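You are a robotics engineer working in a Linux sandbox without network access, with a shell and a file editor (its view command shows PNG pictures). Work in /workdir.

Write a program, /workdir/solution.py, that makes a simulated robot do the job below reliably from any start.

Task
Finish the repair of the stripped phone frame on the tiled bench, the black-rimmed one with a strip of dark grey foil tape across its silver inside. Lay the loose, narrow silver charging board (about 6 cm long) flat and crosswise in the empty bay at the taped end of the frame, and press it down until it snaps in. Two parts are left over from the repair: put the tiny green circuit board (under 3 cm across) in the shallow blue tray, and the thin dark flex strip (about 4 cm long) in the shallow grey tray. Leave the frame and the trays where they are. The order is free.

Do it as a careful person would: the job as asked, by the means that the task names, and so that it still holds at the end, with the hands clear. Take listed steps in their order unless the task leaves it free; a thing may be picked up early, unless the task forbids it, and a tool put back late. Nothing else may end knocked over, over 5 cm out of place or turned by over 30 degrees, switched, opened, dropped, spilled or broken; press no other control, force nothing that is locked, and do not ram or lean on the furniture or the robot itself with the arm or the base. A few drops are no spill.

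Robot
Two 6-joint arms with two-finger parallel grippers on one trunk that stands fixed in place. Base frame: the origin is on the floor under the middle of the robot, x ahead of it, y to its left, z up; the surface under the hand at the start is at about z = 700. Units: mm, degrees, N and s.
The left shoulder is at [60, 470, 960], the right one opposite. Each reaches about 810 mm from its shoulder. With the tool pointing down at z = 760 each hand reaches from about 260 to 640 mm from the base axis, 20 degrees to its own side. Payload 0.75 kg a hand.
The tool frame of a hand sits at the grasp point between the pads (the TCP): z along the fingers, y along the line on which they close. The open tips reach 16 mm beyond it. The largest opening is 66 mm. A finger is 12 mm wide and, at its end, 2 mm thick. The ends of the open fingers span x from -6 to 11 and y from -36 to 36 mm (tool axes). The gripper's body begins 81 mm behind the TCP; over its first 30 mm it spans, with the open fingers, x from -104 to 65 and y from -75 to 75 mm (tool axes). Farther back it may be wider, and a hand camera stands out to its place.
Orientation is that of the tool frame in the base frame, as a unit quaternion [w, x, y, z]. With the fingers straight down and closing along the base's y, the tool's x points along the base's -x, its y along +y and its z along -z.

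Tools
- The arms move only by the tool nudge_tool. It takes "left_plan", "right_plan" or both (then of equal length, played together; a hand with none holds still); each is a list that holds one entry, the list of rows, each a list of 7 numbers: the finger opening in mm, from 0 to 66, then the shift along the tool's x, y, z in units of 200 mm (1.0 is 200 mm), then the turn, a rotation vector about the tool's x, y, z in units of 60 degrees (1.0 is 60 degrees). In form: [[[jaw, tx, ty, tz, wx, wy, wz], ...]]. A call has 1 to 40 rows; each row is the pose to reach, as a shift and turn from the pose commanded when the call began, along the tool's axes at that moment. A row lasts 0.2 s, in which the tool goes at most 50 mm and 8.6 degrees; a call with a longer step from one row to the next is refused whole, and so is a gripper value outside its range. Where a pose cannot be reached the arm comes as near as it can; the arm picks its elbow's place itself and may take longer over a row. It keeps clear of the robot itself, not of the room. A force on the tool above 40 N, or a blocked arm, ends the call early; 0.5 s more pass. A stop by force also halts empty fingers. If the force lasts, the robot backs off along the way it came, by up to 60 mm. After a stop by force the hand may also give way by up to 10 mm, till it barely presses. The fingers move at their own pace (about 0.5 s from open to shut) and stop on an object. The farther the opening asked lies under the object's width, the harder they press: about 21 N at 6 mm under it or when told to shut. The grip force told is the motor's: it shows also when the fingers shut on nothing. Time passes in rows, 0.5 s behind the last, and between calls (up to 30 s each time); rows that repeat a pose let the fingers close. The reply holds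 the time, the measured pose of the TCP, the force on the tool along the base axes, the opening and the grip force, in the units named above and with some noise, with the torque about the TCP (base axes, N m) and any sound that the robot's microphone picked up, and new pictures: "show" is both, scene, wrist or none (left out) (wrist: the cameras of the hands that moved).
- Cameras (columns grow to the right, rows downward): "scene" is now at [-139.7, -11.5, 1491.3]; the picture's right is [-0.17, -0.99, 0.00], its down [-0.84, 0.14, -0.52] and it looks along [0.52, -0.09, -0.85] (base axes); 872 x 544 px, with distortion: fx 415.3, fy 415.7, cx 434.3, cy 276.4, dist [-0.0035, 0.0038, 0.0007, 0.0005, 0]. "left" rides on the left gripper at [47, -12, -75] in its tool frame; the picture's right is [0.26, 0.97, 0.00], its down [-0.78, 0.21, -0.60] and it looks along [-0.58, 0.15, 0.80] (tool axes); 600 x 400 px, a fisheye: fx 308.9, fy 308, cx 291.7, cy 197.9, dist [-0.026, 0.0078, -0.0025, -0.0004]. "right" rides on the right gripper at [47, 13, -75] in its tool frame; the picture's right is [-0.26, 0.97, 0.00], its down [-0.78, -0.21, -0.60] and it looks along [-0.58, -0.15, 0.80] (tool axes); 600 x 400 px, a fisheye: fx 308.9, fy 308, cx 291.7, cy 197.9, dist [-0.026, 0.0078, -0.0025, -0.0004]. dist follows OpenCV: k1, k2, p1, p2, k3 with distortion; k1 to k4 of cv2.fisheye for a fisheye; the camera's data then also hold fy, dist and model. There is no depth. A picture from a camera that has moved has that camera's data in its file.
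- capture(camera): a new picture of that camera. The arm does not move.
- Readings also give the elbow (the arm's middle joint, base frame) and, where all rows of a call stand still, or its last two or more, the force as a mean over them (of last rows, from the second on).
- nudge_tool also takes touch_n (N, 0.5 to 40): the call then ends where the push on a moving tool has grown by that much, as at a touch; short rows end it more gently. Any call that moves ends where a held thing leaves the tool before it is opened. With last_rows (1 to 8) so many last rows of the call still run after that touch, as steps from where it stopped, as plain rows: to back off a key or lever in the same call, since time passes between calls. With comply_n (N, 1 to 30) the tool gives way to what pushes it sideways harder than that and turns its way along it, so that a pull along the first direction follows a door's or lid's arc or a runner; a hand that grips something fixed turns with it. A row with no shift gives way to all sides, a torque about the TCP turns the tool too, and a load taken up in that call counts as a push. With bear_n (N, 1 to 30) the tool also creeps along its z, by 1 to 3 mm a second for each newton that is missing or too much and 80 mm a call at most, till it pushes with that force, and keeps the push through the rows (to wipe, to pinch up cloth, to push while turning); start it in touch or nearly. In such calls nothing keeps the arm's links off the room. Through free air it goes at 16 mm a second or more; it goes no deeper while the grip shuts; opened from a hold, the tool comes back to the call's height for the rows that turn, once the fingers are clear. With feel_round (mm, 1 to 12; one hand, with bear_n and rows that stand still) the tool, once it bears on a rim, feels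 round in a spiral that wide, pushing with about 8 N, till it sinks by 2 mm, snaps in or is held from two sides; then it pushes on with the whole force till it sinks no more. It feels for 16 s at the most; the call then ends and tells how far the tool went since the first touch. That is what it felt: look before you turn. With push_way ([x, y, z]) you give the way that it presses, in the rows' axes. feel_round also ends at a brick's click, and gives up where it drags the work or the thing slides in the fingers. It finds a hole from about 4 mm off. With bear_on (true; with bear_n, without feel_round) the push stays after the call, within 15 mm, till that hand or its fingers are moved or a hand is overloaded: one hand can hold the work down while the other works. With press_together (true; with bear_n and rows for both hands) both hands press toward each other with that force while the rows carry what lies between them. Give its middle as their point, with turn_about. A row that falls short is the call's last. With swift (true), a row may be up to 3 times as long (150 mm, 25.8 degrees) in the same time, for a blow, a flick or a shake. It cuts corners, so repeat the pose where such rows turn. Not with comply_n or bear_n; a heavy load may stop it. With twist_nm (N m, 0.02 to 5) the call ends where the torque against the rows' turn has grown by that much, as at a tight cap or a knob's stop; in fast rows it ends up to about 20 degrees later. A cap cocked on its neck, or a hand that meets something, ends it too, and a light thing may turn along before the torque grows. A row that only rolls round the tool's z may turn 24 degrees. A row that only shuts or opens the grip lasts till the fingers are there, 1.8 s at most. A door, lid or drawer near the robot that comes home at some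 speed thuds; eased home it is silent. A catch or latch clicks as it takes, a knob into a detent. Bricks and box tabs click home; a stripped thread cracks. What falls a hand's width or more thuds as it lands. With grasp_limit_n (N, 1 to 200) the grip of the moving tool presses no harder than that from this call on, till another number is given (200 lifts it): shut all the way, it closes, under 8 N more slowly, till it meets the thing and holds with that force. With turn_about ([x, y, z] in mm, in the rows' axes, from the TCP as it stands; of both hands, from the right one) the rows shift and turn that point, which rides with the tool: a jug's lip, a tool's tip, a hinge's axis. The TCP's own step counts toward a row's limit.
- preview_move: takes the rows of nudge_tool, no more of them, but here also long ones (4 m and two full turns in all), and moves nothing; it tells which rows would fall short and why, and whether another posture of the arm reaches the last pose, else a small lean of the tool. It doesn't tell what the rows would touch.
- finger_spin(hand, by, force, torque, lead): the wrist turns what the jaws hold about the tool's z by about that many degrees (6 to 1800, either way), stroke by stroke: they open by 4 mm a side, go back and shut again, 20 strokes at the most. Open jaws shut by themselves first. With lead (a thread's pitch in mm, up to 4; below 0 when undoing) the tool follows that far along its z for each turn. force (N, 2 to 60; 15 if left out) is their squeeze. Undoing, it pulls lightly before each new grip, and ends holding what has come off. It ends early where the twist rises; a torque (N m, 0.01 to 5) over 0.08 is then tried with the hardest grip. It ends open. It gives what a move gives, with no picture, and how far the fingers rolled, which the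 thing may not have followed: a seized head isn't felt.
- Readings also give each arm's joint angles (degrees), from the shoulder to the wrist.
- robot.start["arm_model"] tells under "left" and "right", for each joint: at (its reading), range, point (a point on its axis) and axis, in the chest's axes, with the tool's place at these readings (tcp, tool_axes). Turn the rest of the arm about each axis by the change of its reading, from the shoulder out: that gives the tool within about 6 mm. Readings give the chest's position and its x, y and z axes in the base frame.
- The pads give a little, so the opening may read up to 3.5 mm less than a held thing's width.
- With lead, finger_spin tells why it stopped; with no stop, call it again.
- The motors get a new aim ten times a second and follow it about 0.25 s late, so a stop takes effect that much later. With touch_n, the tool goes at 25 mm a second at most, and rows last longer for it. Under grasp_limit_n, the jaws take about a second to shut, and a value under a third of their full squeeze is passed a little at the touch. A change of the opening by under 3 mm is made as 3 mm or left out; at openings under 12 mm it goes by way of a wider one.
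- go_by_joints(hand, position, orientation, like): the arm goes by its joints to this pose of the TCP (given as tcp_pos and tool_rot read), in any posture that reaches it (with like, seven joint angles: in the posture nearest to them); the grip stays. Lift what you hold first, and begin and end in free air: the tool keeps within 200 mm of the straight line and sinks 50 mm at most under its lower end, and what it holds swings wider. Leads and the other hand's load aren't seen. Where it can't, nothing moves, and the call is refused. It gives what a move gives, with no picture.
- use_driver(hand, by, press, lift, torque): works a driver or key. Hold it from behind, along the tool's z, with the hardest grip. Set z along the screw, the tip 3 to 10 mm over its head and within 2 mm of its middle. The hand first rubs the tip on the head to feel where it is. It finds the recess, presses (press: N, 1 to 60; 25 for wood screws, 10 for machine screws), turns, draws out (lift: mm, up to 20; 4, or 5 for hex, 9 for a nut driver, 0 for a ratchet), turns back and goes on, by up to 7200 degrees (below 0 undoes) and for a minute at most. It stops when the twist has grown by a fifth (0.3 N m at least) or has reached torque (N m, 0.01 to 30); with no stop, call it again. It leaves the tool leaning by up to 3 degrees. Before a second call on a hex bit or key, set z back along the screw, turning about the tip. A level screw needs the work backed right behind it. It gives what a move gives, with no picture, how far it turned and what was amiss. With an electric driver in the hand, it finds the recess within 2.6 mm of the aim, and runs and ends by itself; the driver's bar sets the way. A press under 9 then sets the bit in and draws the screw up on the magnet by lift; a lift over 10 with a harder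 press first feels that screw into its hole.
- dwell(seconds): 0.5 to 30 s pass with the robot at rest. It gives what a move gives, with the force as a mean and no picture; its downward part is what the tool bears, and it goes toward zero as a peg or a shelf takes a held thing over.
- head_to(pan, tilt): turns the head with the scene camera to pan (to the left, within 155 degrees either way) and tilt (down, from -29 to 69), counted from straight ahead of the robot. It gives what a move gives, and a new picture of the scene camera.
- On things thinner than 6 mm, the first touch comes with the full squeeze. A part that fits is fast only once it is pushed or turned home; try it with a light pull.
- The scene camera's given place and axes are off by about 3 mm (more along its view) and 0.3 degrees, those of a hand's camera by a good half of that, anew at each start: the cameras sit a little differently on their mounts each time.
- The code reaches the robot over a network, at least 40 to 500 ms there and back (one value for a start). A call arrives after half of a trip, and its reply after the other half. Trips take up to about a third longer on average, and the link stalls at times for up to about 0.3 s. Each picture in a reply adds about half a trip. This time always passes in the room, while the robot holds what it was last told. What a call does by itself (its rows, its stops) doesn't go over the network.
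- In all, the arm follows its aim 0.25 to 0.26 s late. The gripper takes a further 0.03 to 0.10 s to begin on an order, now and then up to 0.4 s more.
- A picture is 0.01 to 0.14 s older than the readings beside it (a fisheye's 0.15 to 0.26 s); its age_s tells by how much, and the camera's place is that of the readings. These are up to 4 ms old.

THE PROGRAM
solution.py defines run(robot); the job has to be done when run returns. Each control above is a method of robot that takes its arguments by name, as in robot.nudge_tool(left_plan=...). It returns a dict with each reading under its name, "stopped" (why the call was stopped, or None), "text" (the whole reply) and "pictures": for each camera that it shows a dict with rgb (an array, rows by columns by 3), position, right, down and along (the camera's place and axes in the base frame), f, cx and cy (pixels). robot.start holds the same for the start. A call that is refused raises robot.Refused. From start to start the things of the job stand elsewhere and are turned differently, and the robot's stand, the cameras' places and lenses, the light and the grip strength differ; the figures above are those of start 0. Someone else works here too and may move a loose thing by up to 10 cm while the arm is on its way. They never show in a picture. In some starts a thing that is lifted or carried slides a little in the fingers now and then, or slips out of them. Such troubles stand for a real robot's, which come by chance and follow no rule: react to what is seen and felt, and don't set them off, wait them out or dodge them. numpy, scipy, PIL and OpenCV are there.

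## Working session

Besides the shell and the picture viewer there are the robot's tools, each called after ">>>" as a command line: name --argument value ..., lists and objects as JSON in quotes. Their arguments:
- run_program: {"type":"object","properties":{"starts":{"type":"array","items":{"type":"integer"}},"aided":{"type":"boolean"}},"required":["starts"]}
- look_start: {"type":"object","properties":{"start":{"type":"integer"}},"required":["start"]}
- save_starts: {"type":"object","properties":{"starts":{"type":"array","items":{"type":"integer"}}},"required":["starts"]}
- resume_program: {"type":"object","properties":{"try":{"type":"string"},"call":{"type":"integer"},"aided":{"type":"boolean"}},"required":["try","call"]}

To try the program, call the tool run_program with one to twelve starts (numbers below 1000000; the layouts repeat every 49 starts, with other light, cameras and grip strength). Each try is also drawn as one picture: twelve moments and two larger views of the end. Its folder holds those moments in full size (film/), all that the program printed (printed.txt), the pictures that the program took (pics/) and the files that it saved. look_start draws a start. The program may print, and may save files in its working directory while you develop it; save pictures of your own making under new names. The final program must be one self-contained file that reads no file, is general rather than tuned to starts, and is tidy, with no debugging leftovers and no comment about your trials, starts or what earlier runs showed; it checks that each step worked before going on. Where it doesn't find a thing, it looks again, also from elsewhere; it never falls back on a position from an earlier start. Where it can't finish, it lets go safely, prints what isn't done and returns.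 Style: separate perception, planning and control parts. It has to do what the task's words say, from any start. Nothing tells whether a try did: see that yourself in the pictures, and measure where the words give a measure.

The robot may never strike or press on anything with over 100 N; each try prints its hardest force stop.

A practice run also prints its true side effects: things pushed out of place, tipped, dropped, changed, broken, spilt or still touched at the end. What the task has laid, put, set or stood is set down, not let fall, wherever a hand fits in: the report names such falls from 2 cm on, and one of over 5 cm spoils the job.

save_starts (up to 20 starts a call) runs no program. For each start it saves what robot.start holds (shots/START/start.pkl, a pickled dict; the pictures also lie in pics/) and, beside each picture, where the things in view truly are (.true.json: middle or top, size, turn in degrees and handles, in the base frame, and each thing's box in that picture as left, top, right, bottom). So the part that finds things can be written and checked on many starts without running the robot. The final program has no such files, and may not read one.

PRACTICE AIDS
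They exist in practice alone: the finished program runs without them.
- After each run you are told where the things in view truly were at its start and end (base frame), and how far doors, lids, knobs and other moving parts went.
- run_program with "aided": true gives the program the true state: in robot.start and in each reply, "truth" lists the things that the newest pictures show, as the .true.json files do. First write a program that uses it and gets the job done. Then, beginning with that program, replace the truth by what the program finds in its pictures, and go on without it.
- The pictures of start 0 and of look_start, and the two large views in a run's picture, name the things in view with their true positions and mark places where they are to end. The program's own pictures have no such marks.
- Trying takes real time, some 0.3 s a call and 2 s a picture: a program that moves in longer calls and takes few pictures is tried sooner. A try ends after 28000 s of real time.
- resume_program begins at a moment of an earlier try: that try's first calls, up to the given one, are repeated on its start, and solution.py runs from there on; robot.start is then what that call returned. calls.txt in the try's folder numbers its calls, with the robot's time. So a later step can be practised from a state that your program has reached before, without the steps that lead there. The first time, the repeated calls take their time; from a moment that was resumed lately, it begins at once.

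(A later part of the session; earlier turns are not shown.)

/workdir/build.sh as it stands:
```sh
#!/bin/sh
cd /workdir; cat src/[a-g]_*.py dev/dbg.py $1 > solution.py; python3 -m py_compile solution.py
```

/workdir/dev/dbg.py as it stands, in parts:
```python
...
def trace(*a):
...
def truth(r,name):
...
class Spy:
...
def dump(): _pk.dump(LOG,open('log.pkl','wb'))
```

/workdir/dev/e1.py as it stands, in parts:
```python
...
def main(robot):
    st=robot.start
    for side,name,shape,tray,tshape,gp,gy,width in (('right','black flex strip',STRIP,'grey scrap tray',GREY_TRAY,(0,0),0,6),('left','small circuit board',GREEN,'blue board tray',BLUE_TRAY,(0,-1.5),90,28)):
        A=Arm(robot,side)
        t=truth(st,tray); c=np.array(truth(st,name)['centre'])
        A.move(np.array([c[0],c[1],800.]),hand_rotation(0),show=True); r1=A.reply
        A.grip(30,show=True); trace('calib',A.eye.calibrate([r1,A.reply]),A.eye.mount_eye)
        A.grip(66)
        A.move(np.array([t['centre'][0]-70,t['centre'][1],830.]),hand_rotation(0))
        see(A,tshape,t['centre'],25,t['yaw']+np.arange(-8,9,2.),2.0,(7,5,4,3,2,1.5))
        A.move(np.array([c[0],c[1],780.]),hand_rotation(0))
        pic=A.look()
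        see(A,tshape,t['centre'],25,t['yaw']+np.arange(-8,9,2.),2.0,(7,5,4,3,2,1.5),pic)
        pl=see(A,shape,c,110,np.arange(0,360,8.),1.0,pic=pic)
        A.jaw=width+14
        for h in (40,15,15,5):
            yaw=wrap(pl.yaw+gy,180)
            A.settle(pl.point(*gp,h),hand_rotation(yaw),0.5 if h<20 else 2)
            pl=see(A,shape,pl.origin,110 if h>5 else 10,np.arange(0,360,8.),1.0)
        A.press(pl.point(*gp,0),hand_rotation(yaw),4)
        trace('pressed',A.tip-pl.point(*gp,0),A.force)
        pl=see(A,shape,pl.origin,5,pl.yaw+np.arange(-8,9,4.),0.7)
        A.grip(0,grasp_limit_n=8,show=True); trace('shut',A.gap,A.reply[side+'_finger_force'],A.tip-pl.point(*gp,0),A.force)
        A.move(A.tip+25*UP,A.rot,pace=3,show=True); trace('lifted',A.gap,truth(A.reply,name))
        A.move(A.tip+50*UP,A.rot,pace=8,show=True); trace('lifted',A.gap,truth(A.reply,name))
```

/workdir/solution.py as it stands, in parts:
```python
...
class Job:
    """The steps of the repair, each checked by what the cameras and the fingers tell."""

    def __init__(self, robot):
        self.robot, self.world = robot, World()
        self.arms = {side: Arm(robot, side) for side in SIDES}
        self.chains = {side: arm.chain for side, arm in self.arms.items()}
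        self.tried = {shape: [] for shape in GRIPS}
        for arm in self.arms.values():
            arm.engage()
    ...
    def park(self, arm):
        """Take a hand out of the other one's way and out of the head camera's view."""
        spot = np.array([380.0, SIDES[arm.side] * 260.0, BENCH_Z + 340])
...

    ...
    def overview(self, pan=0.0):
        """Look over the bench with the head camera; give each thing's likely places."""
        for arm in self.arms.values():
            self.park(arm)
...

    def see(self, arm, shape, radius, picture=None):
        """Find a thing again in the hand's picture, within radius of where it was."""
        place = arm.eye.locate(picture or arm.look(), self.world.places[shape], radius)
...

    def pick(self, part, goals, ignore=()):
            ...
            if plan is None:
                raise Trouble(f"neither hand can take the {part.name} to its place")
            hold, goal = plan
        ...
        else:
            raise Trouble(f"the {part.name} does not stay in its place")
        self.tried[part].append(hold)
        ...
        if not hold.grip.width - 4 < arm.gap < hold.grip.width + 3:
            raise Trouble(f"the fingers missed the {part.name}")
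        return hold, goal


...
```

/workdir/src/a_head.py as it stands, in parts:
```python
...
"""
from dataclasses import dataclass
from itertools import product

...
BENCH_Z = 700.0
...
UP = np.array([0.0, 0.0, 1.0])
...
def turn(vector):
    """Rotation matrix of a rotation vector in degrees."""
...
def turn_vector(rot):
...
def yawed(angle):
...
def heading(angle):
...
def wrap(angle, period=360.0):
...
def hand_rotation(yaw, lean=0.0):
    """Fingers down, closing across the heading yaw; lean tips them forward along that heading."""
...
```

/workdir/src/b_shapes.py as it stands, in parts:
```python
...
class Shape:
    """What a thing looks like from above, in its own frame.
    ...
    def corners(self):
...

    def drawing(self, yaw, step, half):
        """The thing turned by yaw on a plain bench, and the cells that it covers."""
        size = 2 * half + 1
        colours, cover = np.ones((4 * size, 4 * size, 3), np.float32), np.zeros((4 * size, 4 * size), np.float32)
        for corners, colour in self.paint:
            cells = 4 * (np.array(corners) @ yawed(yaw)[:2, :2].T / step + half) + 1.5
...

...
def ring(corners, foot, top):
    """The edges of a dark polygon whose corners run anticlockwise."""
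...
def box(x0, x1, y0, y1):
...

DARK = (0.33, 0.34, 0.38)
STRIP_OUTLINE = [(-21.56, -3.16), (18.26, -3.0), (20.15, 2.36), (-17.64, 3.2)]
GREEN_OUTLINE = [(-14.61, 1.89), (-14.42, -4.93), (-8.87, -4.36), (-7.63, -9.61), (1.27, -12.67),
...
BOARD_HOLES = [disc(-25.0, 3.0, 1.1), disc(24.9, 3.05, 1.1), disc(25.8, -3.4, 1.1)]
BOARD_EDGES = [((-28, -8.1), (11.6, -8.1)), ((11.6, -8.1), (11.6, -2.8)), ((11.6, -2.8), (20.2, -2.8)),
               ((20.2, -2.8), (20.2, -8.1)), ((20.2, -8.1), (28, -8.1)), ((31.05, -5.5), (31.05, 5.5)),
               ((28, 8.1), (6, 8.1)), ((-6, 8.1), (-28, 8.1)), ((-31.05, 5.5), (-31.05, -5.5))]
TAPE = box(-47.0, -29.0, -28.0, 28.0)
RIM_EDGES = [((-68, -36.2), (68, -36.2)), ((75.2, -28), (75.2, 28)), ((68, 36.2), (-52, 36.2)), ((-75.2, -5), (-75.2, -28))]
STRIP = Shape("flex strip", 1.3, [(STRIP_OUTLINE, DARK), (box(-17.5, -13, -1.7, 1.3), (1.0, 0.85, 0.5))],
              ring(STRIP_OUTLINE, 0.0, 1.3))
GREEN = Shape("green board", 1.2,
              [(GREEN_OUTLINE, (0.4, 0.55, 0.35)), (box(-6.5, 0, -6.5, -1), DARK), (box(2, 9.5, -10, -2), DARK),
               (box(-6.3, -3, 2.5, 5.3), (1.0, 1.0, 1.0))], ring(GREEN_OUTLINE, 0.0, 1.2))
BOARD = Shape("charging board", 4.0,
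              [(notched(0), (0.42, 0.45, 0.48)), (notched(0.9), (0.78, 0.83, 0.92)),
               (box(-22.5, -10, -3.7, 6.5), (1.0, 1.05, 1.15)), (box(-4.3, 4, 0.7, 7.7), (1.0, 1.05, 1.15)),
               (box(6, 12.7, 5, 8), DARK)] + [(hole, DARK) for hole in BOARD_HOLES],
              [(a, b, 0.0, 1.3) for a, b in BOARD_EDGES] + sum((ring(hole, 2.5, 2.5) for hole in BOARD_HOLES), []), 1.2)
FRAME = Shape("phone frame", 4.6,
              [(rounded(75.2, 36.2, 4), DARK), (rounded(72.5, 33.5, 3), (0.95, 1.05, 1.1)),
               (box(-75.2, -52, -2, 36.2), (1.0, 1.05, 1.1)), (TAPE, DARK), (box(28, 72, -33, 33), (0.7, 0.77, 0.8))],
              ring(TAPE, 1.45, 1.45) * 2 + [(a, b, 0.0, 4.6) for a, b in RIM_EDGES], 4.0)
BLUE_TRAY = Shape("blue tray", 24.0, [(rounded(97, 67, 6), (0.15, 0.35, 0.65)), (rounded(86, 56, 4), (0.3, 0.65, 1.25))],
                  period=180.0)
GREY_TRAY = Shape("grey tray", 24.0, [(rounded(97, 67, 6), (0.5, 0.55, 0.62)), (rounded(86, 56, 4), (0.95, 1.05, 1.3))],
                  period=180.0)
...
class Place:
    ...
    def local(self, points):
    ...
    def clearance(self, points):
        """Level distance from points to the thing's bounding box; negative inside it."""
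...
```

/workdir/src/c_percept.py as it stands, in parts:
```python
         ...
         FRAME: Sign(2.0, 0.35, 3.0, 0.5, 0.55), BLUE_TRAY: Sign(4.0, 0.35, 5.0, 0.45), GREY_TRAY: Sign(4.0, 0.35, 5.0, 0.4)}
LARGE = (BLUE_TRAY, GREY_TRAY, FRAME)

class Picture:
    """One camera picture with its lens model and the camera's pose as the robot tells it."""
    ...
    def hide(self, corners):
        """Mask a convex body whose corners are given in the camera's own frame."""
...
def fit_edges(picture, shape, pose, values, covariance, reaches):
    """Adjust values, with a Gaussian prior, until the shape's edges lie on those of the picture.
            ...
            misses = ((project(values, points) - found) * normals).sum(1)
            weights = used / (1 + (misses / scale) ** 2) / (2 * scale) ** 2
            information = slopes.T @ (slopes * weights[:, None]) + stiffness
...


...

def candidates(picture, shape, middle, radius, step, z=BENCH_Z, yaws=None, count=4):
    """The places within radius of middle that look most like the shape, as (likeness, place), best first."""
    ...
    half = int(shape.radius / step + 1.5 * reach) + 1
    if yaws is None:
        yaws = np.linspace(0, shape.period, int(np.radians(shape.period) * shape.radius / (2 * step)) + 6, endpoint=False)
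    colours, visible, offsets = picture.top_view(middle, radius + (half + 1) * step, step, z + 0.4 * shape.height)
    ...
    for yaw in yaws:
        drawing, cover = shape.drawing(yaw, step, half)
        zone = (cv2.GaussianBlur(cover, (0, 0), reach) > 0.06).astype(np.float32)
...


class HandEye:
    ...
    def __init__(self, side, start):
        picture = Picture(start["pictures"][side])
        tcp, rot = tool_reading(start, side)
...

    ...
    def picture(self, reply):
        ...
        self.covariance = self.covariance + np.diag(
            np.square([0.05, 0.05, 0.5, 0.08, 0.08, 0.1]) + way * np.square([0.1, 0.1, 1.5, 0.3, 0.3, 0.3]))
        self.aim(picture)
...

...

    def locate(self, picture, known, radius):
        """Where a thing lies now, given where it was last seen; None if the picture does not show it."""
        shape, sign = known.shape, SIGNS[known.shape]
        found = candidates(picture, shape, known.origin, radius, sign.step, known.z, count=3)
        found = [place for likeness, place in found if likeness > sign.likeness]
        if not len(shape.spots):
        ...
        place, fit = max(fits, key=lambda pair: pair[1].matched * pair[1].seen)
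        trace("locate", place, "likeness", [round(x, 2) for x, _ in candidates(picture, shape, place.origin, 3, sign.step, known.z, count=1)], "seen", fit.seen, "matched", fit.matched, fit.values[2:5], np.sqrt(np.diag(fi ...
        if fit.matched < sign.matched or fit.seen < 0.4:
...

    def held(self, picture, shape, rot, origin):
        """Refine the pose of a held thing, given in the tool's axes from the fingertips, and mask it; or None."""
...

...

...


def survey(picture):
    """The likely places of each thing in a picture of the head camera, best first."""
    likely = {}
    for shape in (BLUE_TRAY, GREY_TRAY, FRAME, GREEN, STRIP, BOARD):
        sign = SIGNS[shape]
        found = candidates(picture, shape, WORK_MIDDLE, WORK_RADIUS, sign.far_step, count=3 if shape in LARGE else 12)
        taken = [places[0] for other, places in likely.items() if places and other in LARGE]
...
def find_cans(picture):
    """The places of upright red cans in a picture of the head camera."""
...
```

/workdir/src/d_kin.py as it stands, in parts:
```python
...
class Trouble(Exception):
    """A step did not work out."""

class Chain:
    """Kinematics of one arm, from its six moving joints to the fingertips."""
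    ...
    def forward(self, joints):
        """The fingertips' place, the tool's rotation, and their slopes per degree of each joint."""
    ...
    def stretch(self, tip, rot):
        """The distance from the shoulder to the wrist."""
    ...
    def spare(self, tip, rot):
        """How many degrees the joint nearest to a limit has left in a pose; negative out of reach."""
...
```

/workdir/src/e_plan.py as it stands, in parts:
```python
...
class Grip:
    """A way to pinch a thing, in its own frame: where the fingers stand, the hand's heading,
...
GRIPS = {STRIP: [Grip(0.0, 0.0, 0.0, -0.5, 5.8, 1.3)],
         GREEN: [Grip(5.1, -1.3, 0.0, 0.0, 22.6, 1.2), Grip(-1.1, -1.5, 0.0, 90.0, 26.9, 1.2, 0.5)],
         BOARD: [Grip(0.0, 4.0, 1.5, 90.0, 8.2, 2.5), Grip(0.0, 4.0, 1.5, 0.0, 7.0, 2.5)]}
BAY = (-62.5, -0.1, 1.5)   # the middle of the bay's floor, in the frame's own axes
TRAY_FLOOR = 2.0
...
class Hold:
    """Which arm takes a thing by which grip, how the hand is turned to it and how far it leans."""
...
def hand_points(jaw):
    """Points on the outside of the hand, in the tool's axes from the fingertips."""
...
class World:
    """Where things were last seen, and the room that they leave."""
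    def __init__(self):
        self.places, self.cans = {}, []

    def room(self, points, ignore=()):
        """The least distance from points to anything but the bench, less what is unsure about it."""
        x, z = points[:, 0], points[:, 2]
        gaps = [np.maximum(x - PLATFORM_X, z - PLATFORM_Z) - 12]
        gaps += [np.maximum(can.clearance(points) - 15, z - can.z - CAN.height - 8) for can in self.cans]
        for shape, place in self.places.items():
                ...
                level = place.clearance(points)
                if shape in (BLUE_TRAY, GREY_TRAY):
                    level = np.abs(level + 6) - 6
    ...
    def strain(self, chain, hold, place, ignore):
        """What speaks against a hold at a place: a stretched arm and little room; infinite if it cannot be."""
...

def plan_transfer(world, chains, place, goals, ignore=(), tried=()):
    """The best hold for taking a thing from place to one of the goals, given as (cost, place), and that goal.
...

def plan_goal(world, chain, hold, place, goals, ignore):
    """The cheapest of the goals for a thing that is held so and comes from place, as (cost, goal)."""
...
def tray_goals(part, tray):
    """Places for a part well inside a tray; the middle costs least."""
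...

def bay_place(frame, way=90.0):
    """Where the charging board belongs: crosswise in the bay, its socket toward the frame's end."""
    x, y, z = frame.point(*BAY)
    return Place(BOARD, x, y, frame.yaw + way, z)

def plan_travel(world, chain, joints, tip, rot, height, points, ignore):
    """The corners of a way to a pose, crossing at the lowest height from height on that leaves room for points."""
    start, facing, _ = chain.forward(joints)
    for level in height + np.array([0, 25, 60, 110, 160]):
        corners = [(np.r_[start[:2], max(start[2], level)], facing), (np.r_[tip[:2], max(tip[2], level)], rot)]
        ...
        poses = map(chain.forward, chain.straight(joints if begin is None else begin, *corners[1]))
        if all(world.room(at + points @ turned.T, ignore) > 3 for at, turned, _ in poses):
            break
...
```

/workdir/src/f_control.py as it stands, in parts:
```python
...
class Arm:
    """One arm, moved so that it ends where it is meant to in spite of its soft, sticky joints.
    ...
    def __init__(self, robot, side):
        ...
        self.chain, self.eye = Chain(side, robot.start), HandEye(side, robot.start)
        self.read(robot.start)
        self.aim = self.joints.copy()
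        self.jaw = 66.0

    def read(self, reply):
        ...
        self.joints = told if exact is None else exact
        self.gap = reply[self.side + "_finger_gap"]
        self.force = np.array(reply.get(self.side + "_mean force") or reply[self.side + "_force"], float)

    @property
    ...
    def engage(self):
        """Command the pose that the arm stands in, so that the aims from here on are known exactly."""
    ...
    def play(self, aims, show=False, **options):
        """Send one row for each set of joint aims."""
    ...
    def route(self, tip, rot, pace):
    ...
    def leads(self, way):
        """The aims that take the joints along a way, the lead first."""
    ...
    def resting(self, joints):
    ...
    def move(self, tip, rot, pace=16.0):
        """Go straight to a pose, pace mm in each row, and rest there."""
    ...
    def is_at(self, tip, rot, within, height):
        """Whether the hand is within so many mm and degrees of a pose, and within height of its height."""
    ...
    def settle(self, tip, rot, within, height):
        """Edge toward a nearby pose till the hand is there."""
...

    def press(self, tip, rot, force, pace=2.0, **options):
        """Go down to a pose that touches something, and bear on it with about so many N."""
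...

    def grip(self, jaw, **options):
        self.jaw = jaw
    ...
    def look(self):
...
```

```bash
cd /workdir && python3 - <<'E'
s=open('src/b_shapes.py').read()
s=s.replace('''    def drawing(self, yaw, step, half):
        """The thing turned by yaw on a plain bench, and the cells that it covers."""
        size = 2 * half + 1
        colours, cover = np.ones((4 * size, 4 * size, 3), np.float32), np.zeros((4 * size, 4 * size), np.float32)
''','''    def drawing(self, yaw, step, half, ground):
        """The thing turned by yaw on a plain ground, and the cells that it covers."""
        size = 2 * half + 1
        colours, cover = np.full((4 * size, 4 * size, 3), ground, np.float32), np.zeros((4 * size, 4 * size), np.float32)
''')
s=s.replace('''DARK = (0.33, 0.34, 0.38)
''','''BENCH, DARK = (1.0, 1.0, 1.0), (0.33, 0.34, 0.38)
''')
s=s.replace('''TAPE = box(''','''PLATE_EDGES = [((10.3, -7.3), (-27, -7.3)), ((10.7, -2.5), (10.7, -6.5)), ((20.2, -2), (11.6, -2)), ((27.5, -7.25), (22, -7.25)),
               ((30, 4.5), (30, -4.5)), ((14, 7.2), (27.5, 7.2)), ((-27, 7.2), (-6, 7.2)), ((-30.2, -4.5), (-30.2, 4.5))]
HOLE_EDGES = [edge for hole in BOARD_HOLES for edge in ring(hole, 2.5, 2.5)]
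TAPE = box(''')
s=s.replace('''[(a, b, 0.0, 1.3) for a, b in BOARD_EDGES] + sum((ring(hole, 2.5, 2.5) for hole in BOARD_HOLES), []), 1.2)
''','''[(a, b, 0.0, 1.25) for a, b in BOARD_EDGES] + HOLE_EDGES, 1.2)
BOARD_FACE = Shape("charging board's face", 4.0, BOARD.paint, [(a, b, 1.1, 1.1) for a, b in PLATE_EDGES] + 2 * HOLE_EDGES, 1.2)
''')
open('src/b_shapes.py','w').write(s)

s=open('src/c_percept.py').read()
s=s.replace('''def candidates(picture, shape, middle, radius, step, z=BENCH_Z, yaws=None, count=4):''','''def candidates(picture, shape, middle, radius, step, count, z=BENCH_Z, ground=BENCH):''')
s=s.replace('''    if yaws is None:
        yaws = np''','''    yaws = np''')
s=s.replace("shape.drawing(yaw, step, half)","shape.drawing(yaw, step, half, ground)")
s=s.replace("def locate(self, picture, known, radius):","def locate(self, picture, known, radius, ground=BENCH):")
s=s.replace("radius, sign.step, known.z, count=3)\n","radius, sign.step, 3, known.z, ground)\n        trace('likeness', shape.name, [(round(a, 2), round(p.x), round(p.y), round(p.yaw)) for a, p in found])\n")
s=s.replace('''"likeness", [round(x, 2) for x, _ in candidates(picture, shape, place.origin, 3, sign.step, known.z, count=1)], ''','')
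s=s.replace("sign.far_step, count=3 if","sign.far_step, 3 if")
a=s.index("    def held("); b=s.index("def survey(")
s=s[:a]+'''    def track_board(self, picture, rot, origin, slack):
        """Fit the charging board's pose near a given one, with slack in mm along and across it, and mask it.

        Gives its rotation and origin, or None. Only its bright face is used, which shows on any ground.
        """
        def pose(values):
            return rot @ turn(values[3:]), origin + rot @ values[:3]

        def in_camera(values):
            facing, at = pose(values)
            return picture.axes.T @ facing, picture.axes.T @ (at - picture.eye)

        spread = np.diag(np.square([2.0, 2.0, 0.7, 2.0, 2.0, 3.0]))
        starts = sorted(product(*(np.arange(-(far // 2), far // 2 + 1) * 2.0 for far in slack)), key=np.linalg.norm)
        best = None
        for start in starts:
            fit = fit_edges(picture, BOARD_FACE, in_camera, np.r_[start, np.zeros(4)], spread, (4, 3, 2, 1.5, 1.5))
            best = fit if best is None or fit.matched > best.matched + 0.05 else best
            if best.matched > 0.75:
                break
        trace("track", best.values, np.sqrt(np.diag(best.covariance)), "seen", best.seen, "matched", best.matched)
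        facing, at = in_camera(best.values)
        picture.hide(BOARD.corners() @ facing.T + at)
        return pose(best.values) if best.matched > 0.5 else None


'''+s[b:]
s=s.replace("weights = used / (1 + (misses / scale) ** 2) / (2 * scale) ** 2","weights = used / (1 + (misses / scale) ** 2) / (1.4 * scale) ** 2")
s=s.replace("way * np.square([0.1, 0.1, 1.5, 0.3, 0.3, 0.3])","way * np.square([0.1, 0.1, 1.5, 0.6, 0.6, 0.3])")
open('src/c_percept.py','w').write(s)

s=open('src/e_plan.py').read()
s=s.replace("Grip(0.0, 4.0, 1.5, 90.0, 8.2, 2.5), Grip(0.0, 4.0, 1.5, 0.0, 7.0, 2.5)]}","Grip(0.0, 4.0, 1.3, 90.0, 8.2, 2.7), Grip(0.0, 4.0, 1.3, 0.0, 7.0, 2.7, 1.0)]}\nBOARD_ENDS = [[Grip(x, 0.5, 1.3, yaw, 0.0, 0.0) for yaw in (0.0, 90.0)] for x in (-21.0, 21.0)]")
a=s.index("def plan_transfer("); b=s.index("def plan_goal(")
s=s[:a]+'''def plan_holds(world, chains, place, grips, ignore):
    """Every hold that the arms can take on a thing at place, as (cost, hold), the cheapest first."""
    options = []
    for side, grip, flip, lean in product(chains, grips, (0.0, 180.0), range(-30, 31, 5)):
        hold = Hold(side, grip, flip, lean)
        cost = grip.cost + (lean / 12) ** 2 + world.strain(chains[side], hold, place, ignore)
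        if cost < np.inf and (spare := chains[side].spare(*hold.pose(place))) > 6:
            options.append((cost + 20 / spare, hold))
    return sorted(options, key=lambda option: option[0])


def plan_transfer(world, chains, place, goals, ignore, failed):
    """The best way to take a thing from place to one of the goals, as (cost, hold, goal).

    Goals are given as (cost, place). Holds like those that failed count as dearer.
    """
    best = (np.inf, None, None)
    for cost, hold in plan_holds(world, chains, place, GRIPS[place.shape], (place.shape,)):
        cost += sum(1.5 for old in failed if (old.side, old.grip, old.flip) == (hold.side, hold.grip, hold.flip))
        if cost < best[0]:
            more, goal = plan_goal(world, chains[hold.side], hold, place, goals, (place.shape, *ignore))
            best = min(best, (cost + more, hold, goal), key=lambda option: option[0])
    return best


'''+s[b:]
s=s.replace('''def bay_place(frame, way=90.0):''','''def relay_goals(world, chains, part, goals, ignore):
    """Free places amid the bench from which a part can be taken on to the cheapest of the goals."""
    goal = min(goals, key=lambda option: option[0])[1]
    holds = plan_holds(world, chains, goal, GRIPS[part], (part, *ignore))[:6]
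    others = [place for shape, place in world.places.items() if shape is not part]
    relays = []
    for x, y in product(world.front + np.array([0, 40, 80]), range(-200, 201, 40)):
        if holds and min(other.clearance([x, y, BENCH_Z]) for other in others) > part.radius + 20:
            for place in (Place(part, x, y, yaw) for yaw in range(0, 360, 30)):
                relays += [(cost + world.strain(chains[hold.side], hold, place, (part,)), place, hold) for cost, hold in holds]
    relays = sorted((relay for relay in relays if relay[0] < np.inf), key=lambda relay: relay[0])[:200]
    return [(cost, place) for cost, place, hold in relays if chains[hold.side].spare(*hold.pose(place)) > 20]


def bay_place(frame):''').replace("frame.yaw + way, z)","frame.yaw + 90.0, z)")
s=s.replace('''        self.places, self.cans = {}, []
''','''        self.places, self.cans = {}, []
        self.front = np.inf   # the bench is known to reach at least this near

    def note(self, place):
        self.places[place.shape] = place
        self.front = min(self.front, place.x + 40)
''')
s=s.replace("for level in height + np.array([0, 25, 60, 110, 160]):","for level in height + np.array([0, 18, 45, 80, 120, 180]):")
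open('src/e_plan.py','w').write(s)

s=open('src/f_control.py').read()
a=s.index("    def press("); b=s.index("    def grip(")
s=s[:a]+'''    def pushing(self, joints, force):
        """The aims with which the arm pushes straight down with so many N."""
        torques = np.degrees(self.chain.forward(joints)[2][:3].T @ (-force * UP)) / 1000
        return self.resting(joints) + self.GIVE * torques

    def touch_down(self, tip, rot, pace=2.0):
        """Go slowly to a pose just under a surface, and lean on it lightly."""
        way = self.route(tip, rot, pace)
        aims = self.leads(way)
        self.play(aims + [aims[-1]] * 2 + [self.pushing(way[-1], 2.5)] * 3)

    def press(self, force):
        """Push straight down on what the fingertips touch, up to force, and ease off again."""
        forces = [*np.arange(3.0, force, 2.0), *[force] * 6, *np.arange(force, 0.0, -8.0), 0.0]
        self.play([self.pushing(self.joints, part) for part in forces])

'''+s[b:]
s=s.replace('''        self.gap = reply[self.side + "_finger_gap"]
''','''        self.gap = reply[self.side + "_finger_gap"]
        self.snaps += any(sound in str(reply.get("heard")) for sound in ("snap", "click"))
''').replace('''        self.read(robot.start)
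        self.aim = self.joints.copy()
        self.jaw = 66.0
''','''        self.jaw, self.snaps = 66.0, 0
        self.read(robot.start)
        self.aim = self.joints.copy()
''')
open('src/f_control.py','w').write(s)
E
cat > src/g_job.py <<'E'
# ------------------------------------------------------------------ the job

CARRY_Z = BENCH_Z + 22    # the least height at which the fingertips carry a part across
CRUISE_Z = BENCH_Z + 70   # and at which they cross empty
SIDES = {"left": 1, "right": -1}
WIDE = 66.0
SQUEEZE = 8.0
ATTEMPTS = 6


class Job:
    """The steps of the repair, each checked by what the cameras and the fingers tell."""

    def __init__(self, robot):
        self.robot, self.world = robot, World()
        self.arms = {side: Arm(robot, side) for side in SIDES}
        self.chains = {side: arm.chain for side, arm in self.arms.items()}
        self.failed = {part: [] for part in GRIPS}
        self.carried = None   # the hold on the part in hand, and the place that it came from
        for arm in self.arms.values():
            arm.engage()

    # ---- getting about

    def travel(self, arm, tip, rot):
        """Go to a pose over whatever lies between, and no higher than need be with a part in hand."""
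        points, height, pace, ignore = hand_points(max(arm.jaw, arm.gap)), CRUISE_Z, 20.0, ()
        if self.carried and self.carried[0].side == arm.side:
            hold, source = self.carried
            at, facing = hold.pose(source)
            load = (source.shape.corners() @ yawed(source.yaw).T + source.origin - at) @ facing
            points, height, pace, ignore = np.vstack([points, load]), CARRY_Z, 10.0, (source.shape,)
        for corner, facing in plan_travel(self.world, arm.chain, arm.joints, tip, rot, height, points, ignore):
            if not arm.is_at(corner, facing, 5.0, 5.0):
                arm.move(corner, facing, pace)

    def park(self, arm):
        """Take a hand out of the other one's way and out of the head camera's view."""
        spot = np.array([380.0, SIDES[arm.side] * 260.0, BENCH_Z + 340])
        if np.linalg.norm(arm.tip - spot) > 30:
            if arm.tip[2] < BENCH_Z + 160:
                arm.move(np.r_[arm.tip[:2], BENCH_Z + 170], arm.rot, 20.0)
            arm.move(spot, hand_rotation(0), 30.0)

    def take_turn(self, side):
        for other in self.arms.values():
            if other.side != side:
                self.park(other)
        return self.arms[side]

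    # ---- finding things

    def overview(self, pan=0.0):
        """Look over the bench with the head camera; give each thing's likely places."""
        for arm in self.arms.values():
            self.park(arm)
        picture = Picture(self.robot.head_to(pan=pan, tilt=54.0)["pictures"]["scene"])
        self.world.cans = find_cans(picture) or self.world.cans
        likely = survey(picture)
        for shape, places in likely.items():
            if places and (shape in LARGE or shape not in self.world.places):
                self.world.note(places[0])
        return likely

    def see(self, arm, shape, radius, picture=None, ground=BENCH):
        """Find a thing again in the hand's picture, within radius of where it was."""
        place = arm.eye.locate(picture or arm.look(), self.world.places[shape], radius, ground)
        if place is None:
            raise Lost(shape)
        self.world.note(place)
        return place

    def hints(self, shape):
        """Where to look for a lost thing: where it was, where the head camera suggests, then everywhere."""
        if shape in self.world.places:
            yield self.world.places[shape]
        for pan in (0.0, 20.0):
            yield from self.overview(pan)[shape][:2]
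        for y, x in product((-320, -160, 0, 160, 320), (300, 480)):
            yield Place(shape, x, y, 0.0)

    def find(self, shape):
        """Search for a thing until a hand's camera shows it."""
        for hint in self.hints(shape):
            arm = self.take_turn("left" if hint.y > 0 else "right")
            arm.jaw = WIDE
            self.travel(arm, *plan_view(self.world, arm.chain, hint.origin))
            picture = arm.look()
            for tray in (None, *(tray for tray in TRAYS if shape not in LARGE and tray in self.world.places)):
                if tray is None:
                    place = arm.eye.locate(picture, hint, 130)
                elif self.world.places[tray].clearance(hint.origin) < 60:
                    place = arm.eye.locate(picture, replace(hint, z=BENCH_Z + TRAY_FLOOR), 130, tray.paint[-1][1])
                if place is not None:
                    self.world.note(place)
                    return
        raise Trouble(f"the {shape.name} is nowhere to be seen")

    # ---- taking and setting down

    def approach(self, part, goals, ignore):
        """Bring the best hand over a part; give its hold, the goal, and whether that is only a stop on the way."""
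        for _ in range(4):
            planned = self.world.places[part]
            cost, hold, goal = plan_transfer(self.world, self.chains, planned, goals, ignore, self.failed[part])
            relay = hold is None
            if relay:
                stops = relay_goals(self.world, self.chains, part, goals, ignore)
                cost, hold, goal = plan_transfer(self.world, self.chains, planned, stops, (), self.failed[part])
            if hold is None:
                raise Trouble(f"neither hand can take the {part.name} to its place")
            trace("PLAN", cost, relay, hold, goal)
            arm = self.take_turn(hold.side)
            tip, rot = hold.pose(planned)
            arm.jaw = WIDE
            self.travel(arm, tip + 40 * UP, rot)
            place = self.see(arm, part, 130)
            if np.linalg.norm(place.origin - planned.origin) < 25 and abs(wrap(place.yaw - planned.yaw)) < 15:
                return hold, goal, relay
        raise Trouble(f"the {part.name} does not stay in its place")

    def pinch(self, part, hold):
        """From above a part, close in on it by sight, pinch it and lift it a little."""
        arm = self.arms[hold.side]
        arm.jaw = hold.jaw
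        tip, rot = hold.pose(self.world.places[part])
        arm.move(tip + 16 * UP, rot, 8.0)
        tip, rot = hold.pose(self.see(arm, part, 12))
        arm.move(tip + 5 * UP, rot, 4.0)
        for _ in range(4):
            tip, rot = hold.pose(self.see(arm, part, 5))
            if arm.is_at(tip + 4 * UP, rot, 0.9, 1.5):
                break
            arm.settle(tip + 4 * UP, rot, 0.6, 1.2)
        arm.touch_down(tip - UP, rot)
        trace("down", arm.tip - tip, turn_vector(arm.rot @ rot.T), arm.force)
        arm.grip(0.0, grasp_limit_n=SQUEEZE)
        trace("shut", arm.gap, arm.tip - tip, arm.force, arm.reply[arm.side + "_finger_force"])
        self.carried = (hold, self.world.places[part])
        if self.holding():
            arm.move(arm.tip + 12 * UP, rot, 3.0)
        if not self.holding():
            self.failed[part].append(hold)
            raise Trouble(f"the fingers missed the {part.name}")

    def holding(self):
        hold = self.carried[0]
        return hold.grip.width - 4 < self.arms[hold.side].gap < hold.grip.width + 3

    def pick(self, part, goals, ignore=()):
        """Take a part with a hold that suits one of the goals, by way of a stop on the bench if need be."""
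        for _ in range(3):
            hold, goal, relay = self.approach(part, goals, ignore)
            self.pinch(part, hold)
            if not relay:
                return hold, goal
            self.set_down(goal)
        raise Trouble(f"neither hand can take the {part.name} to its place")

    def set_down(self, goal):
        """Lay the part in hand down at goal and let go."""
        hold = self.carried[0]
        arm, (tip, rot) = self.arms[hold.side], hold.pose(goal)
        self.travel(arm, tip + 14 * UP, rot)
        arm.touch_down(tip - 4 * UP, rot, 3.0)
        trace("set down", arm.tip - tip, arm.force)
        self.world.note(goal)
        self.let_go()

    def let_go(self, rise=30.0):
        hold, self.carried = self.carried[0], None
        arm = self.arms[hold.side]
        arm.play([arm.resting(arm.joints)] * 2)
        arm.grip(hold.jaw)
        arm.move(arm.tip + rise * UP, arm.rot, 5.0)

    # ---- the left-over parts

    def in_tray(self, part, tray):
        return self.world.places[tray].clearance(self.world.places[part].origin) < -12

    def sort(self, part, tray):
        """Put a left-over part in its tray."""
        if not self.in_tray(part, tray):
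            hold, goal = self.pick(part, tray_goals(part, self.world.places[tray]))
            arm, (tip, rot) = self.arms[hold.side], hold.pose(goal)
            self.travel(arm, tip + 38 * UP, rot)
            self.see(arm, tray, 24)
            self.set_down(goal)
            arm.grip(WIDE)
            self.see(arm, part, 40, ground=tray.paint[-1][1])
        if not self.in_tray(part, tray):
            raise Trouble(f"the {part.name} is not in the {tray.name}")

    # ---- the charging board

    def lay_board(self):
        """Take the charging board by its socket, bring it over the catches by sight and push it in."""
        hold, _ = self.pick(BOARD, [(0.0, bay_place(self.world.places[FRAME]))], (FRAME,))
        arm, source = self.arms[hold.side], self.carried[1]
        tip, rot = hold.pose(source)
        grasp = rot.T @ yawed(source.yaw), rot.T @ (source.origin - tip)

        def over_bay(height):
            bay = bay_place(self.world.places[FRAME])
            facing = yawed(bay.yaw) @ grasp[0].T
            return bay.origin + height * UP - facing @ grasp[1], facing

        def sight(picture):
            pose = arm.eye.track_board(picture, arm.rot @ grasp[0], arm.tip + arm.rot @ grasp[1], (4, 4))
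            if pose is None:
                raise Trouble("the charging board does not show in the hand")
            return arm.rot.T @ pose[0], arm.rot.T @ (pose[1] - arm.tip)

        grasp = sight(arm.look())
        self.travel(arm, *over_bay(22))
        for radius, height in ((110, 12.0), (10, 6.0), (5, 5.0), (5, 5.0), (5, 5.0), (5, 5.0)):
            picture = arm.look()
            grasp = sight(picture)
            self.see(arm, FRAME, radius, picture)
            trace("over bay", arm.miss(*over_bay(0)), tr(arm))
            if height > 5:
                arm.move(*over_bay(height), 4.0)
            elif arm.is_at(*over_bay(height), 0.5, 1.5):
                break
            else:
                arm.settle(*over_bay(height), 0.35, 1.2)
        arm.touch_down(*over_bay(0.5))
        trace("laid", arm.miss(*over_bay(0)), arm.force, tr(arm))
        self.world.note(bay_place(self.world.places[FRAME]))
        arm.press(25.0)
        trace("pressed", arm.miss(*over_bay(0)), arm.force, tr(arm))
        self.let_go(16.0)
        return arm

    def inspect_bay(self, arm):
        """The charging board's shift and turn from its seat, in its own axes, or None if it is not near it."""
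        arm.grip(WIDE)
        picture = arm.look()
        bay = bay_place(self.see(arm, FRAME, 15, picture))
        pose = arm.eye.track_board(picture, yawed(bay.yaw), bay.origin, (4, 4))
        trace("inspect", pose and bay.local(pose[1]), pose and turn_vector(yawed(bay.yaw).T @ pose[0]), tr(arm))
        return pose and (bay.local(pose[1]), turn_vector(yawed(bay.yaw).T @ pose[0]))

    def press_ends(self, force):
        """Press each end of the charging board under its catch, with shut fingertips."""
        for grips in BOARD_ENDS:
            bay = bay_place(self.world.places[FRAME])

            def effort(option):
                miss = self.arms[option[1].side].miss(*option[1].pose(bay))
                return option[0] + np.linalg.norm(miss[:3]) / 50 + np.linalg.norm(miss[3:]) / 10

            hold = min(plan_holds(self.world, self.chains, bay, grips, (BOARD, FRAME)), key=effort)[1]
            arm = self.take_turn(hold.side)
            arm.jaw = 0.0
            tip, rot = hold.pose(bay)
            if np.linalg.norm(arm.tip - tip) > 60:
                self.travel(arm, tip + 25 * UP, rot)
            arm.move(tip + 10 * UP, rot, 6.0)
            tip, rot = hold.pose(bay_place(self.see(arm, FRAME, 15)))
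            arm.settle(tip + 10 * UP, rot, 1.2, 3.0)
            arm.touch_down(tip - UP, rot, 3.0)
            trace("on end", hold.lean, arm.tip - tip, arm.force, tr(arm))
            arm.press(force)
            trace("pressed end", arm.tip - tip, arm.force, tr(arm))
            arm.move(arm.tip + 14 * UP, rot, 5.0)
        return arm

    def fit_board(self):
        """Lay the charging board in the bay and press it home."""
        arm = self.lay_board()
        self.inspect_bay(arm)
        arm = self.press_ends(30.0)
        arm.move(*BOARD_VIEW(self, arm), 6.0)
        self.inspect_bay(arm)

    # ---- the whole

    def recover(self):
        """Lay down what is still in hand where it came from, and get the hands off the bench."""
        if self.carried and self.holding():
            self.set_down(self.carried[1])
        elif self.carried:
            hold, source = self.carried
            self.world.note(replace(source, x=self.arms[hold.side].tip[0], y=self.arms[hold.side].tip[1]))
            self.let_go()

    def carry_out(self, step, *things):
        """Do a step, looking afresh and trying again where it fails; give what went wrong last, if it never worked."""
        lost = [shape for shape in things if shape not in self.world.places]
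        for _ in range(ATTEMPTS):
            try:
                self.recover()
                while lost:
                    self.find(lost[0])
                    del lost[0]
                step()
                return None
            except (Trouble, self.robot.Refused) as trouble:
                trace("TROUBLE", repr(trouble))
                lost, reason = lost or [getattr(trouble, "shape", things[0])], str(trouble)
        return reason


def BOARD_VIEW(job, arm):
    bay = bay_place(job.world.places[FRAME])
    return bay.origin + 18 * UP, arm.rot


def work(robot):
    job = Job(robot)
    job.overview()
    steps = {"the flex strip is not in the grey tray": (lambda: job.sort(STRIP, GREY_TRAY), STRIP, GREY_TRAY),
             "the green board is not in the blue tray": (lambda: job.sort(GREEN, BLUE_TRAY), GREEN, BLUE_TRAY),
             "the charging board is not snapped in": (job.fit_board, BOARD, FRAME)}
    for failure, step in steps.items():
        reason = job.carry_out(*step)
        if reason:
            print(f"Not done: {failure} ({reason}).")
    job.recover()
    for arm in job.arms.values():
        job.park(arm)
E
cat >> src/e_plan.py <<'E'
def plan_view(world, chain, spot):
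    """A pose from which the hand's camera shows the bench around spot."""
    yaw = np.degrees(np.arctan2(*(spot - chain.shoulder)[1::-1]))
    for back, height in product((40, 80, 120, 160, 0), (90, 170)):
        tip, rot = np.r_[spot[:2], BENCH_Z + height] - back * heading(yaw), hand_rotation(yaw)
        if chain.stretch(tip, rot) < 560 and world.room(tip + hand_points(66.0) @ rot.T) > 5 and chain.spare(tip, rot) > 6:
            return tip, rot
    return np.array([380.0, np.clip(spot[1], -260, 260), BENCH_Z + 200]), hand_rotation(0)


E
python3 - <<'E'
s=open('/workdir/src/d_kin.py').read()
s=s.replace('''class Chain:''','''class Lost(Trouble):
    """A thing is not where it was."""

    def __init__(self, shape):
        super().__init__(f"the {shape.name} is not where it was")
        self.shape = shape


class Chain:''')
open('/workdir/src/d_kin.py','w').write(s)
s=open('/workdir/src/c_percept.py').read()
s=s.replace("LARGE = (BLUE_TRAY, GREY_TRAY, FRAME)","TRAYS = (BLUE_TRAY, GREY_TRAY)\nLARGE = (*TRAYS, FRAME)")
s=s.replace("for shape in (BLUE_TRAY, GREY_TRAY, FRAME, GREEN, STRIP, BOARD):","for shape in (*LARGE, GREEN, STRIP, BOARD):")
open('/workdir/src/c_percept.py','w').write(s)
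s=open('/workdir/src/e_plan.py').read()
s=s.replace("if shape in (BLUE_TRAY, GREY_TRAY):","if shape in TRAYS:")
s=s.replace("ignore) > 3 for at","ignore) > 9 for at")
open('/workdir/src/e_plan.py','w').write(s)
s=open('/workdir/src/a_head.py').read()
s=s.replace("import dataclass\n","import dataclass, replace\n")
open('/workdir/src/a_head.py','w').write(s)
E
cat >> dev/dbg.py <<'E'
def tr(A):
    t=truth(A.reply,'charging board'); f=truth(A.reply,'stripped phone frame')
    c=[(x['name'][:4],x['now']) for x in A.reply.get('truth',[]) if 'catch' in x['name']]
    if not(t and f): return c
    d=(np.array(t['centre'])-f['centre'])@yawed(f['yaw'])
    return f"T {d[0]+62.5:.1f} {d[1]:.1f} z{t['foot_top_z']} yaw{wrap(t['yaw']-f['yaw'],180)} tilt{t['tilt']} {c}"
E
cat > dev/main.py <<'E'
def run(robot):
    robot=Spy(robot)
    try: work(robot)
    finally: dump()
E
./build.sh dev/main.py; python3 -m pyflakes solution.py 2>/dev/null | head
```

```text
(no output)
```

>>> run_program --starts '[3,15]' --aided true

```text
start 3: the program ran to its end; ended at 1537 s after 497 calls; force stops 2, the hardest at 40 N; side effects: none; picture: runs/013_start3/film.png
truly, at the start (base frame, mm): stripped phone frame middle [425.0, 24.0, 703.0], turned -17.0 degrees; small circuit board middle [371.0, 284.0, 701.0], turned -152.0 degrees; board tray top [500.0, 270.0, 702.0], turned -90.0 degrees; black flex strip middle [280.0, -149.0, 701.0], turned 126.0 degrees; scrap tray top [412.0, -234.0, 702.0], turned 3.0 degrees; charging board middle [370.0, 180.0, 702.0], turned -90.0 degrees; blue board tray middle [500.0, 270.0, 712.0], turned -90.0 degrees; foil tape tail middle [394.0, 54.0, 702.0], turned to 0.2 degrees (shut 0.0, open 100.0); foil tape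 tail middle [390.0, 39.0, 702.0], turned to -0.2 degrees (shut 0.0, open 100.0); near board catch middle [356.0, 12.0, 703.0], slid to -0.0 (shut 0.0, open 1.0); foil tape strip middle [384.0, 20.0, 702.0], turned -17.0 degrees; empty red can middle [566.0, 504.0, 768.0], turned -132.0 degrees; grey scrap tray middle [412.0, -234.0, 712.0], turned 3.0 degrees; white backlight panel middle [667.0, 376.0, 713.0], turned -128.0 degrees; small ivory phone shell middle [679.0, 351.0, 709.0], turned -95.0 degrees; black phone back cover middle [709.0, 317.0, 702.0], turned -52.0 degrees
truly, at the end (base frame, mm): stripped phone frame middle [417.0, 13.0, 703.0], turned -7.0 degrees; small circuit board middle [373.0, 277.0, 701.0], turned -153.0 degrees; board tray top [500.0, 270.0, 702.0], turned -90.0 degrees; black flex strip middle [287.0, -158.0, 701.0], turned 122.0 degrees; scrap tray top [412.0, -234.0, 702.0], turned 3.0 degrees; grey scrap tray middle [412.0, -234.0, 712.0], turned 3.0 degrees; blue board tray middle [500.0, 270.0, 712.0], turned -90.0 degrees; far board catch middle [359.0, 52.0, 703.0], slid to -0.0 (shut 0.0, open 1.0); foil tape tail middle [382.0, 37.0, 702.0], turned to 0.2 degrees (shut 0.0, open 100.0); empty red can middle [566.0, 504.0, 768.0], turned -132.0 degrees; foil tape tail middle [380.0, 21.0, 702.0], turned to -0.2 degrees (shut 0.0, open 100.0); charging board middle [355.0, 20.0, 704.0], turned -8.0 degrees; foil tape strip middle [378.0, 1.0, 702.0], turned -7.0 degrees; narrow charger lead tip middle [593.0, -393.0, 703.0], turned 179.0 degrees
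truly, parts that move: foil tape tail turns from 0 (shut) to 100 (open) degrees: 0.2 at the start, 0.2 to 0.2 on the way, 0.2 at the end; foil tape tail turns from 0 (shut) to 100 (open) degrees: -0.2 at the start, -0.2 to -0.2 on the way, -0.2 at the end; near board catch slides from 0 (shut) to 1 (open) mm: -0 at the start, -0 to -0 on the way, -0 at the end; far board catch slides from 0 (shut) to 1 (open) mm: -0 at the start, -0 to 0.1 on the way, -0 at the end; foil tape tail turns from 0 (shut) to 100 (open) degrees: -0.2 at the start, -0.2 to -0.2 on the way, -0.2 at the end; foil tape tail turns from 0 (shut) to 100 (open) degrees: 0.2 at the start, 0.2 to 0.2 on the way, 0.2 at the end; foil tape tail turns from 0 (shut) to 100 (open) degrees: -0.2 at the start, -0.2 to -0.2 on the way, -0.2 at the end; foil tape tail turns from 0 (shut) to 100 (open) degrees: 0.2 at the start, 0.2 to 0.2 on the way, 0.2 at the end
Not done: the flex strip is not in the grey tray (the fingers missed the flex strip).
Not done: the green board is not in the blue tray (the left arm was stopped: stopped in row 5 (left hand): the held thing left the tool; the commanded pose is now the measured one).
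Not done: the charging board is not snapped in (the charging board is nowhere to be seen).

start 15: the program crashed; ended at 682 s after 244 calls; force stops 1, the hardest at 40 N; side effects: charging board is still touched; picture: runs/013_start15/film.png
truly, at the start (base frame, mm): stripped phone frame middle [381.0, -30.0, 703.0], turned 8.0 degrees; small circuit board middle [320.0, 182.0, 701.0], turned 50.0 degrees; board tray top [474.0, 194.0, 702.0], turned -85.0 degrees; black flex strip middle [375.0, -238.0, 701.0], turned -36.0 degrees; scrap tray top [436.0, -359.0, 702.0], turned 166.0 degrees; grey scrap tray middle [436.0, -359.0, 712.0], turned 166.0 degrees; blue board tray middle [474.0, 194.0, 712.0], turned -85.0 degrees; charging board middle [370.0, 30.0, 702.0], turned -90.0 degrees; foil tape tail middle [341.0, -15.0, 702.0], turned to 0.2 degrees (shut 0.0, open 100.0); foil tape tail middle [343.0, -31.0, 702.0], turned to -0.2 degrees (shut 0.0, open 100.0); gold phone back cover middle [809.0, -318.0, 961.0], turned -147.0 degrees; foil tape strip middle [346.0, -51.0, 702.0], turned 8.0 degrees; dark phone frame middle [821.0, -342.0, 955.0], turned -152.0 degrees; empty red can middle [566.0, 354.0, 768.0], turned -132.0 degrees; narrow charger lead tip middle [593.0, -543.0, 703.0], turned 179.0 degrees; wide charger lead tip middle [659.0, -518.0, 703.0], turned 135.0 degrees
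truly, at the end (base frame, mm): stripped phone frame middle [381.0, -30.0, 703.0], turned 8.0 degrees; small circuit board middle [476.0, 195.0, 703.0], turned 67.0 degrees; board tray top [472.0, 195.0, 702.0], turned -85.0 degrees; black flex strip middle [437.0, -356.0, 703.0], turned -38.0 degrees; scrap tray top [434.0, -360.0, 702.0], turned 166.0 degrees; charging board middle [255.0, 18.0, 718.0], turned 5.0 degrees; foil tape tail middle [341.0, -15.0, 702.0], turned to 0.2 degrees (shut 0.0, open 100.0); foil tape tail middle [343.0, -31.0, 702.0], turned to -0.2 degrees (shut 0.0, open 100.0); foil tape strip middle [346.0, -51.0, 702.0], turned 8.0 degrees; blue board tray middle [472.0, 195.0, 712.0], turned -85.0 degrees; grey scrap tray middle [434.0, -360.0, 712.0], turned 166.0 degrees; gold phone back cover middle [809.0, -318.0, 961.0], turned -147.0 degrees
truly, parts that move: foil tape tail turns from 0 (shut) to 100 (open) degrees: 0.2 at the start, 0.2 to 0.2 on the way, 0.2 at the end; foil tape tail turns from 0 (shut) to 100 (open) degrees: -0.2 at the start, -0.2 to -0.2 on the way, -0.2 at the end; curved tweezers arm turns from 0 (shut) to 4 (open) degrees: -0 at the start, -0 to -0 on the way, -0 at the end; foil tape tail turns from 0 (shut) to 100 (open) degrees: -0.2 at the start, -0.2 to -0.2 on the way, -0.2 at the end; near board catch slides from 0 (shut) to 1 (open) mm: -0 at the start, -0 to -0 on the way, -0 at the end
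Not done: the charging board is not snapped in (row 1 steps farther than a row can; nothing moved).
Traceback (most recent call last):
  File "solution.py", line 1306, in run
    try: work(robot)
         ~~~~^^^^^^^
  File "solution.py", line 1274, in work
    job.recover()
    ~~~~~~~~~~~^^
  File "solution.py", line 1236, in recover
    self.set_down(self.carried[1])
    ~~~~~~~~~~~~~^^^^^^^^^^^^^^^^^
  File "solution.py", line 1117, in set_down
    self.travel(arm, tip + 14 * UP, rot)
    ~~~~~~~~~~~^^^^^^^^^^^^^^^^^^^^^^^^^
  File "solution.py", line 988, in travel
    arm.move(corner, facing, pace)
    ~~~~~~~~^^^^^^^^^^^^^^^^^^^^^^
  File "solution.py", line 901, in move
    self.play(aims + [aims[-1]] * 3 + [self.resting(way[-1])])
    ~~~~~~~~~^^^^^^^^^^^^^^^^^^^^^^^^^^^^^^^^^^^^^^^^^^^^^^^^^
  File "solution.py", line 875, in play
    self.read(self.robot.nudge_tool(**{self.side + "_plan": [rows]}, **options))
              ~~~~~~~~~~~~~~~~~~~~~^^^^^^^^^^^^^^^^^^^^^^^^^^^^^^^^^^^^^^^^^^^^
  File "solution.py", line 1291, in g
    r=f(**kw); LOG.append((n,kw,r))
Refused: row 1 steps farther than a row can; nothing moved
```

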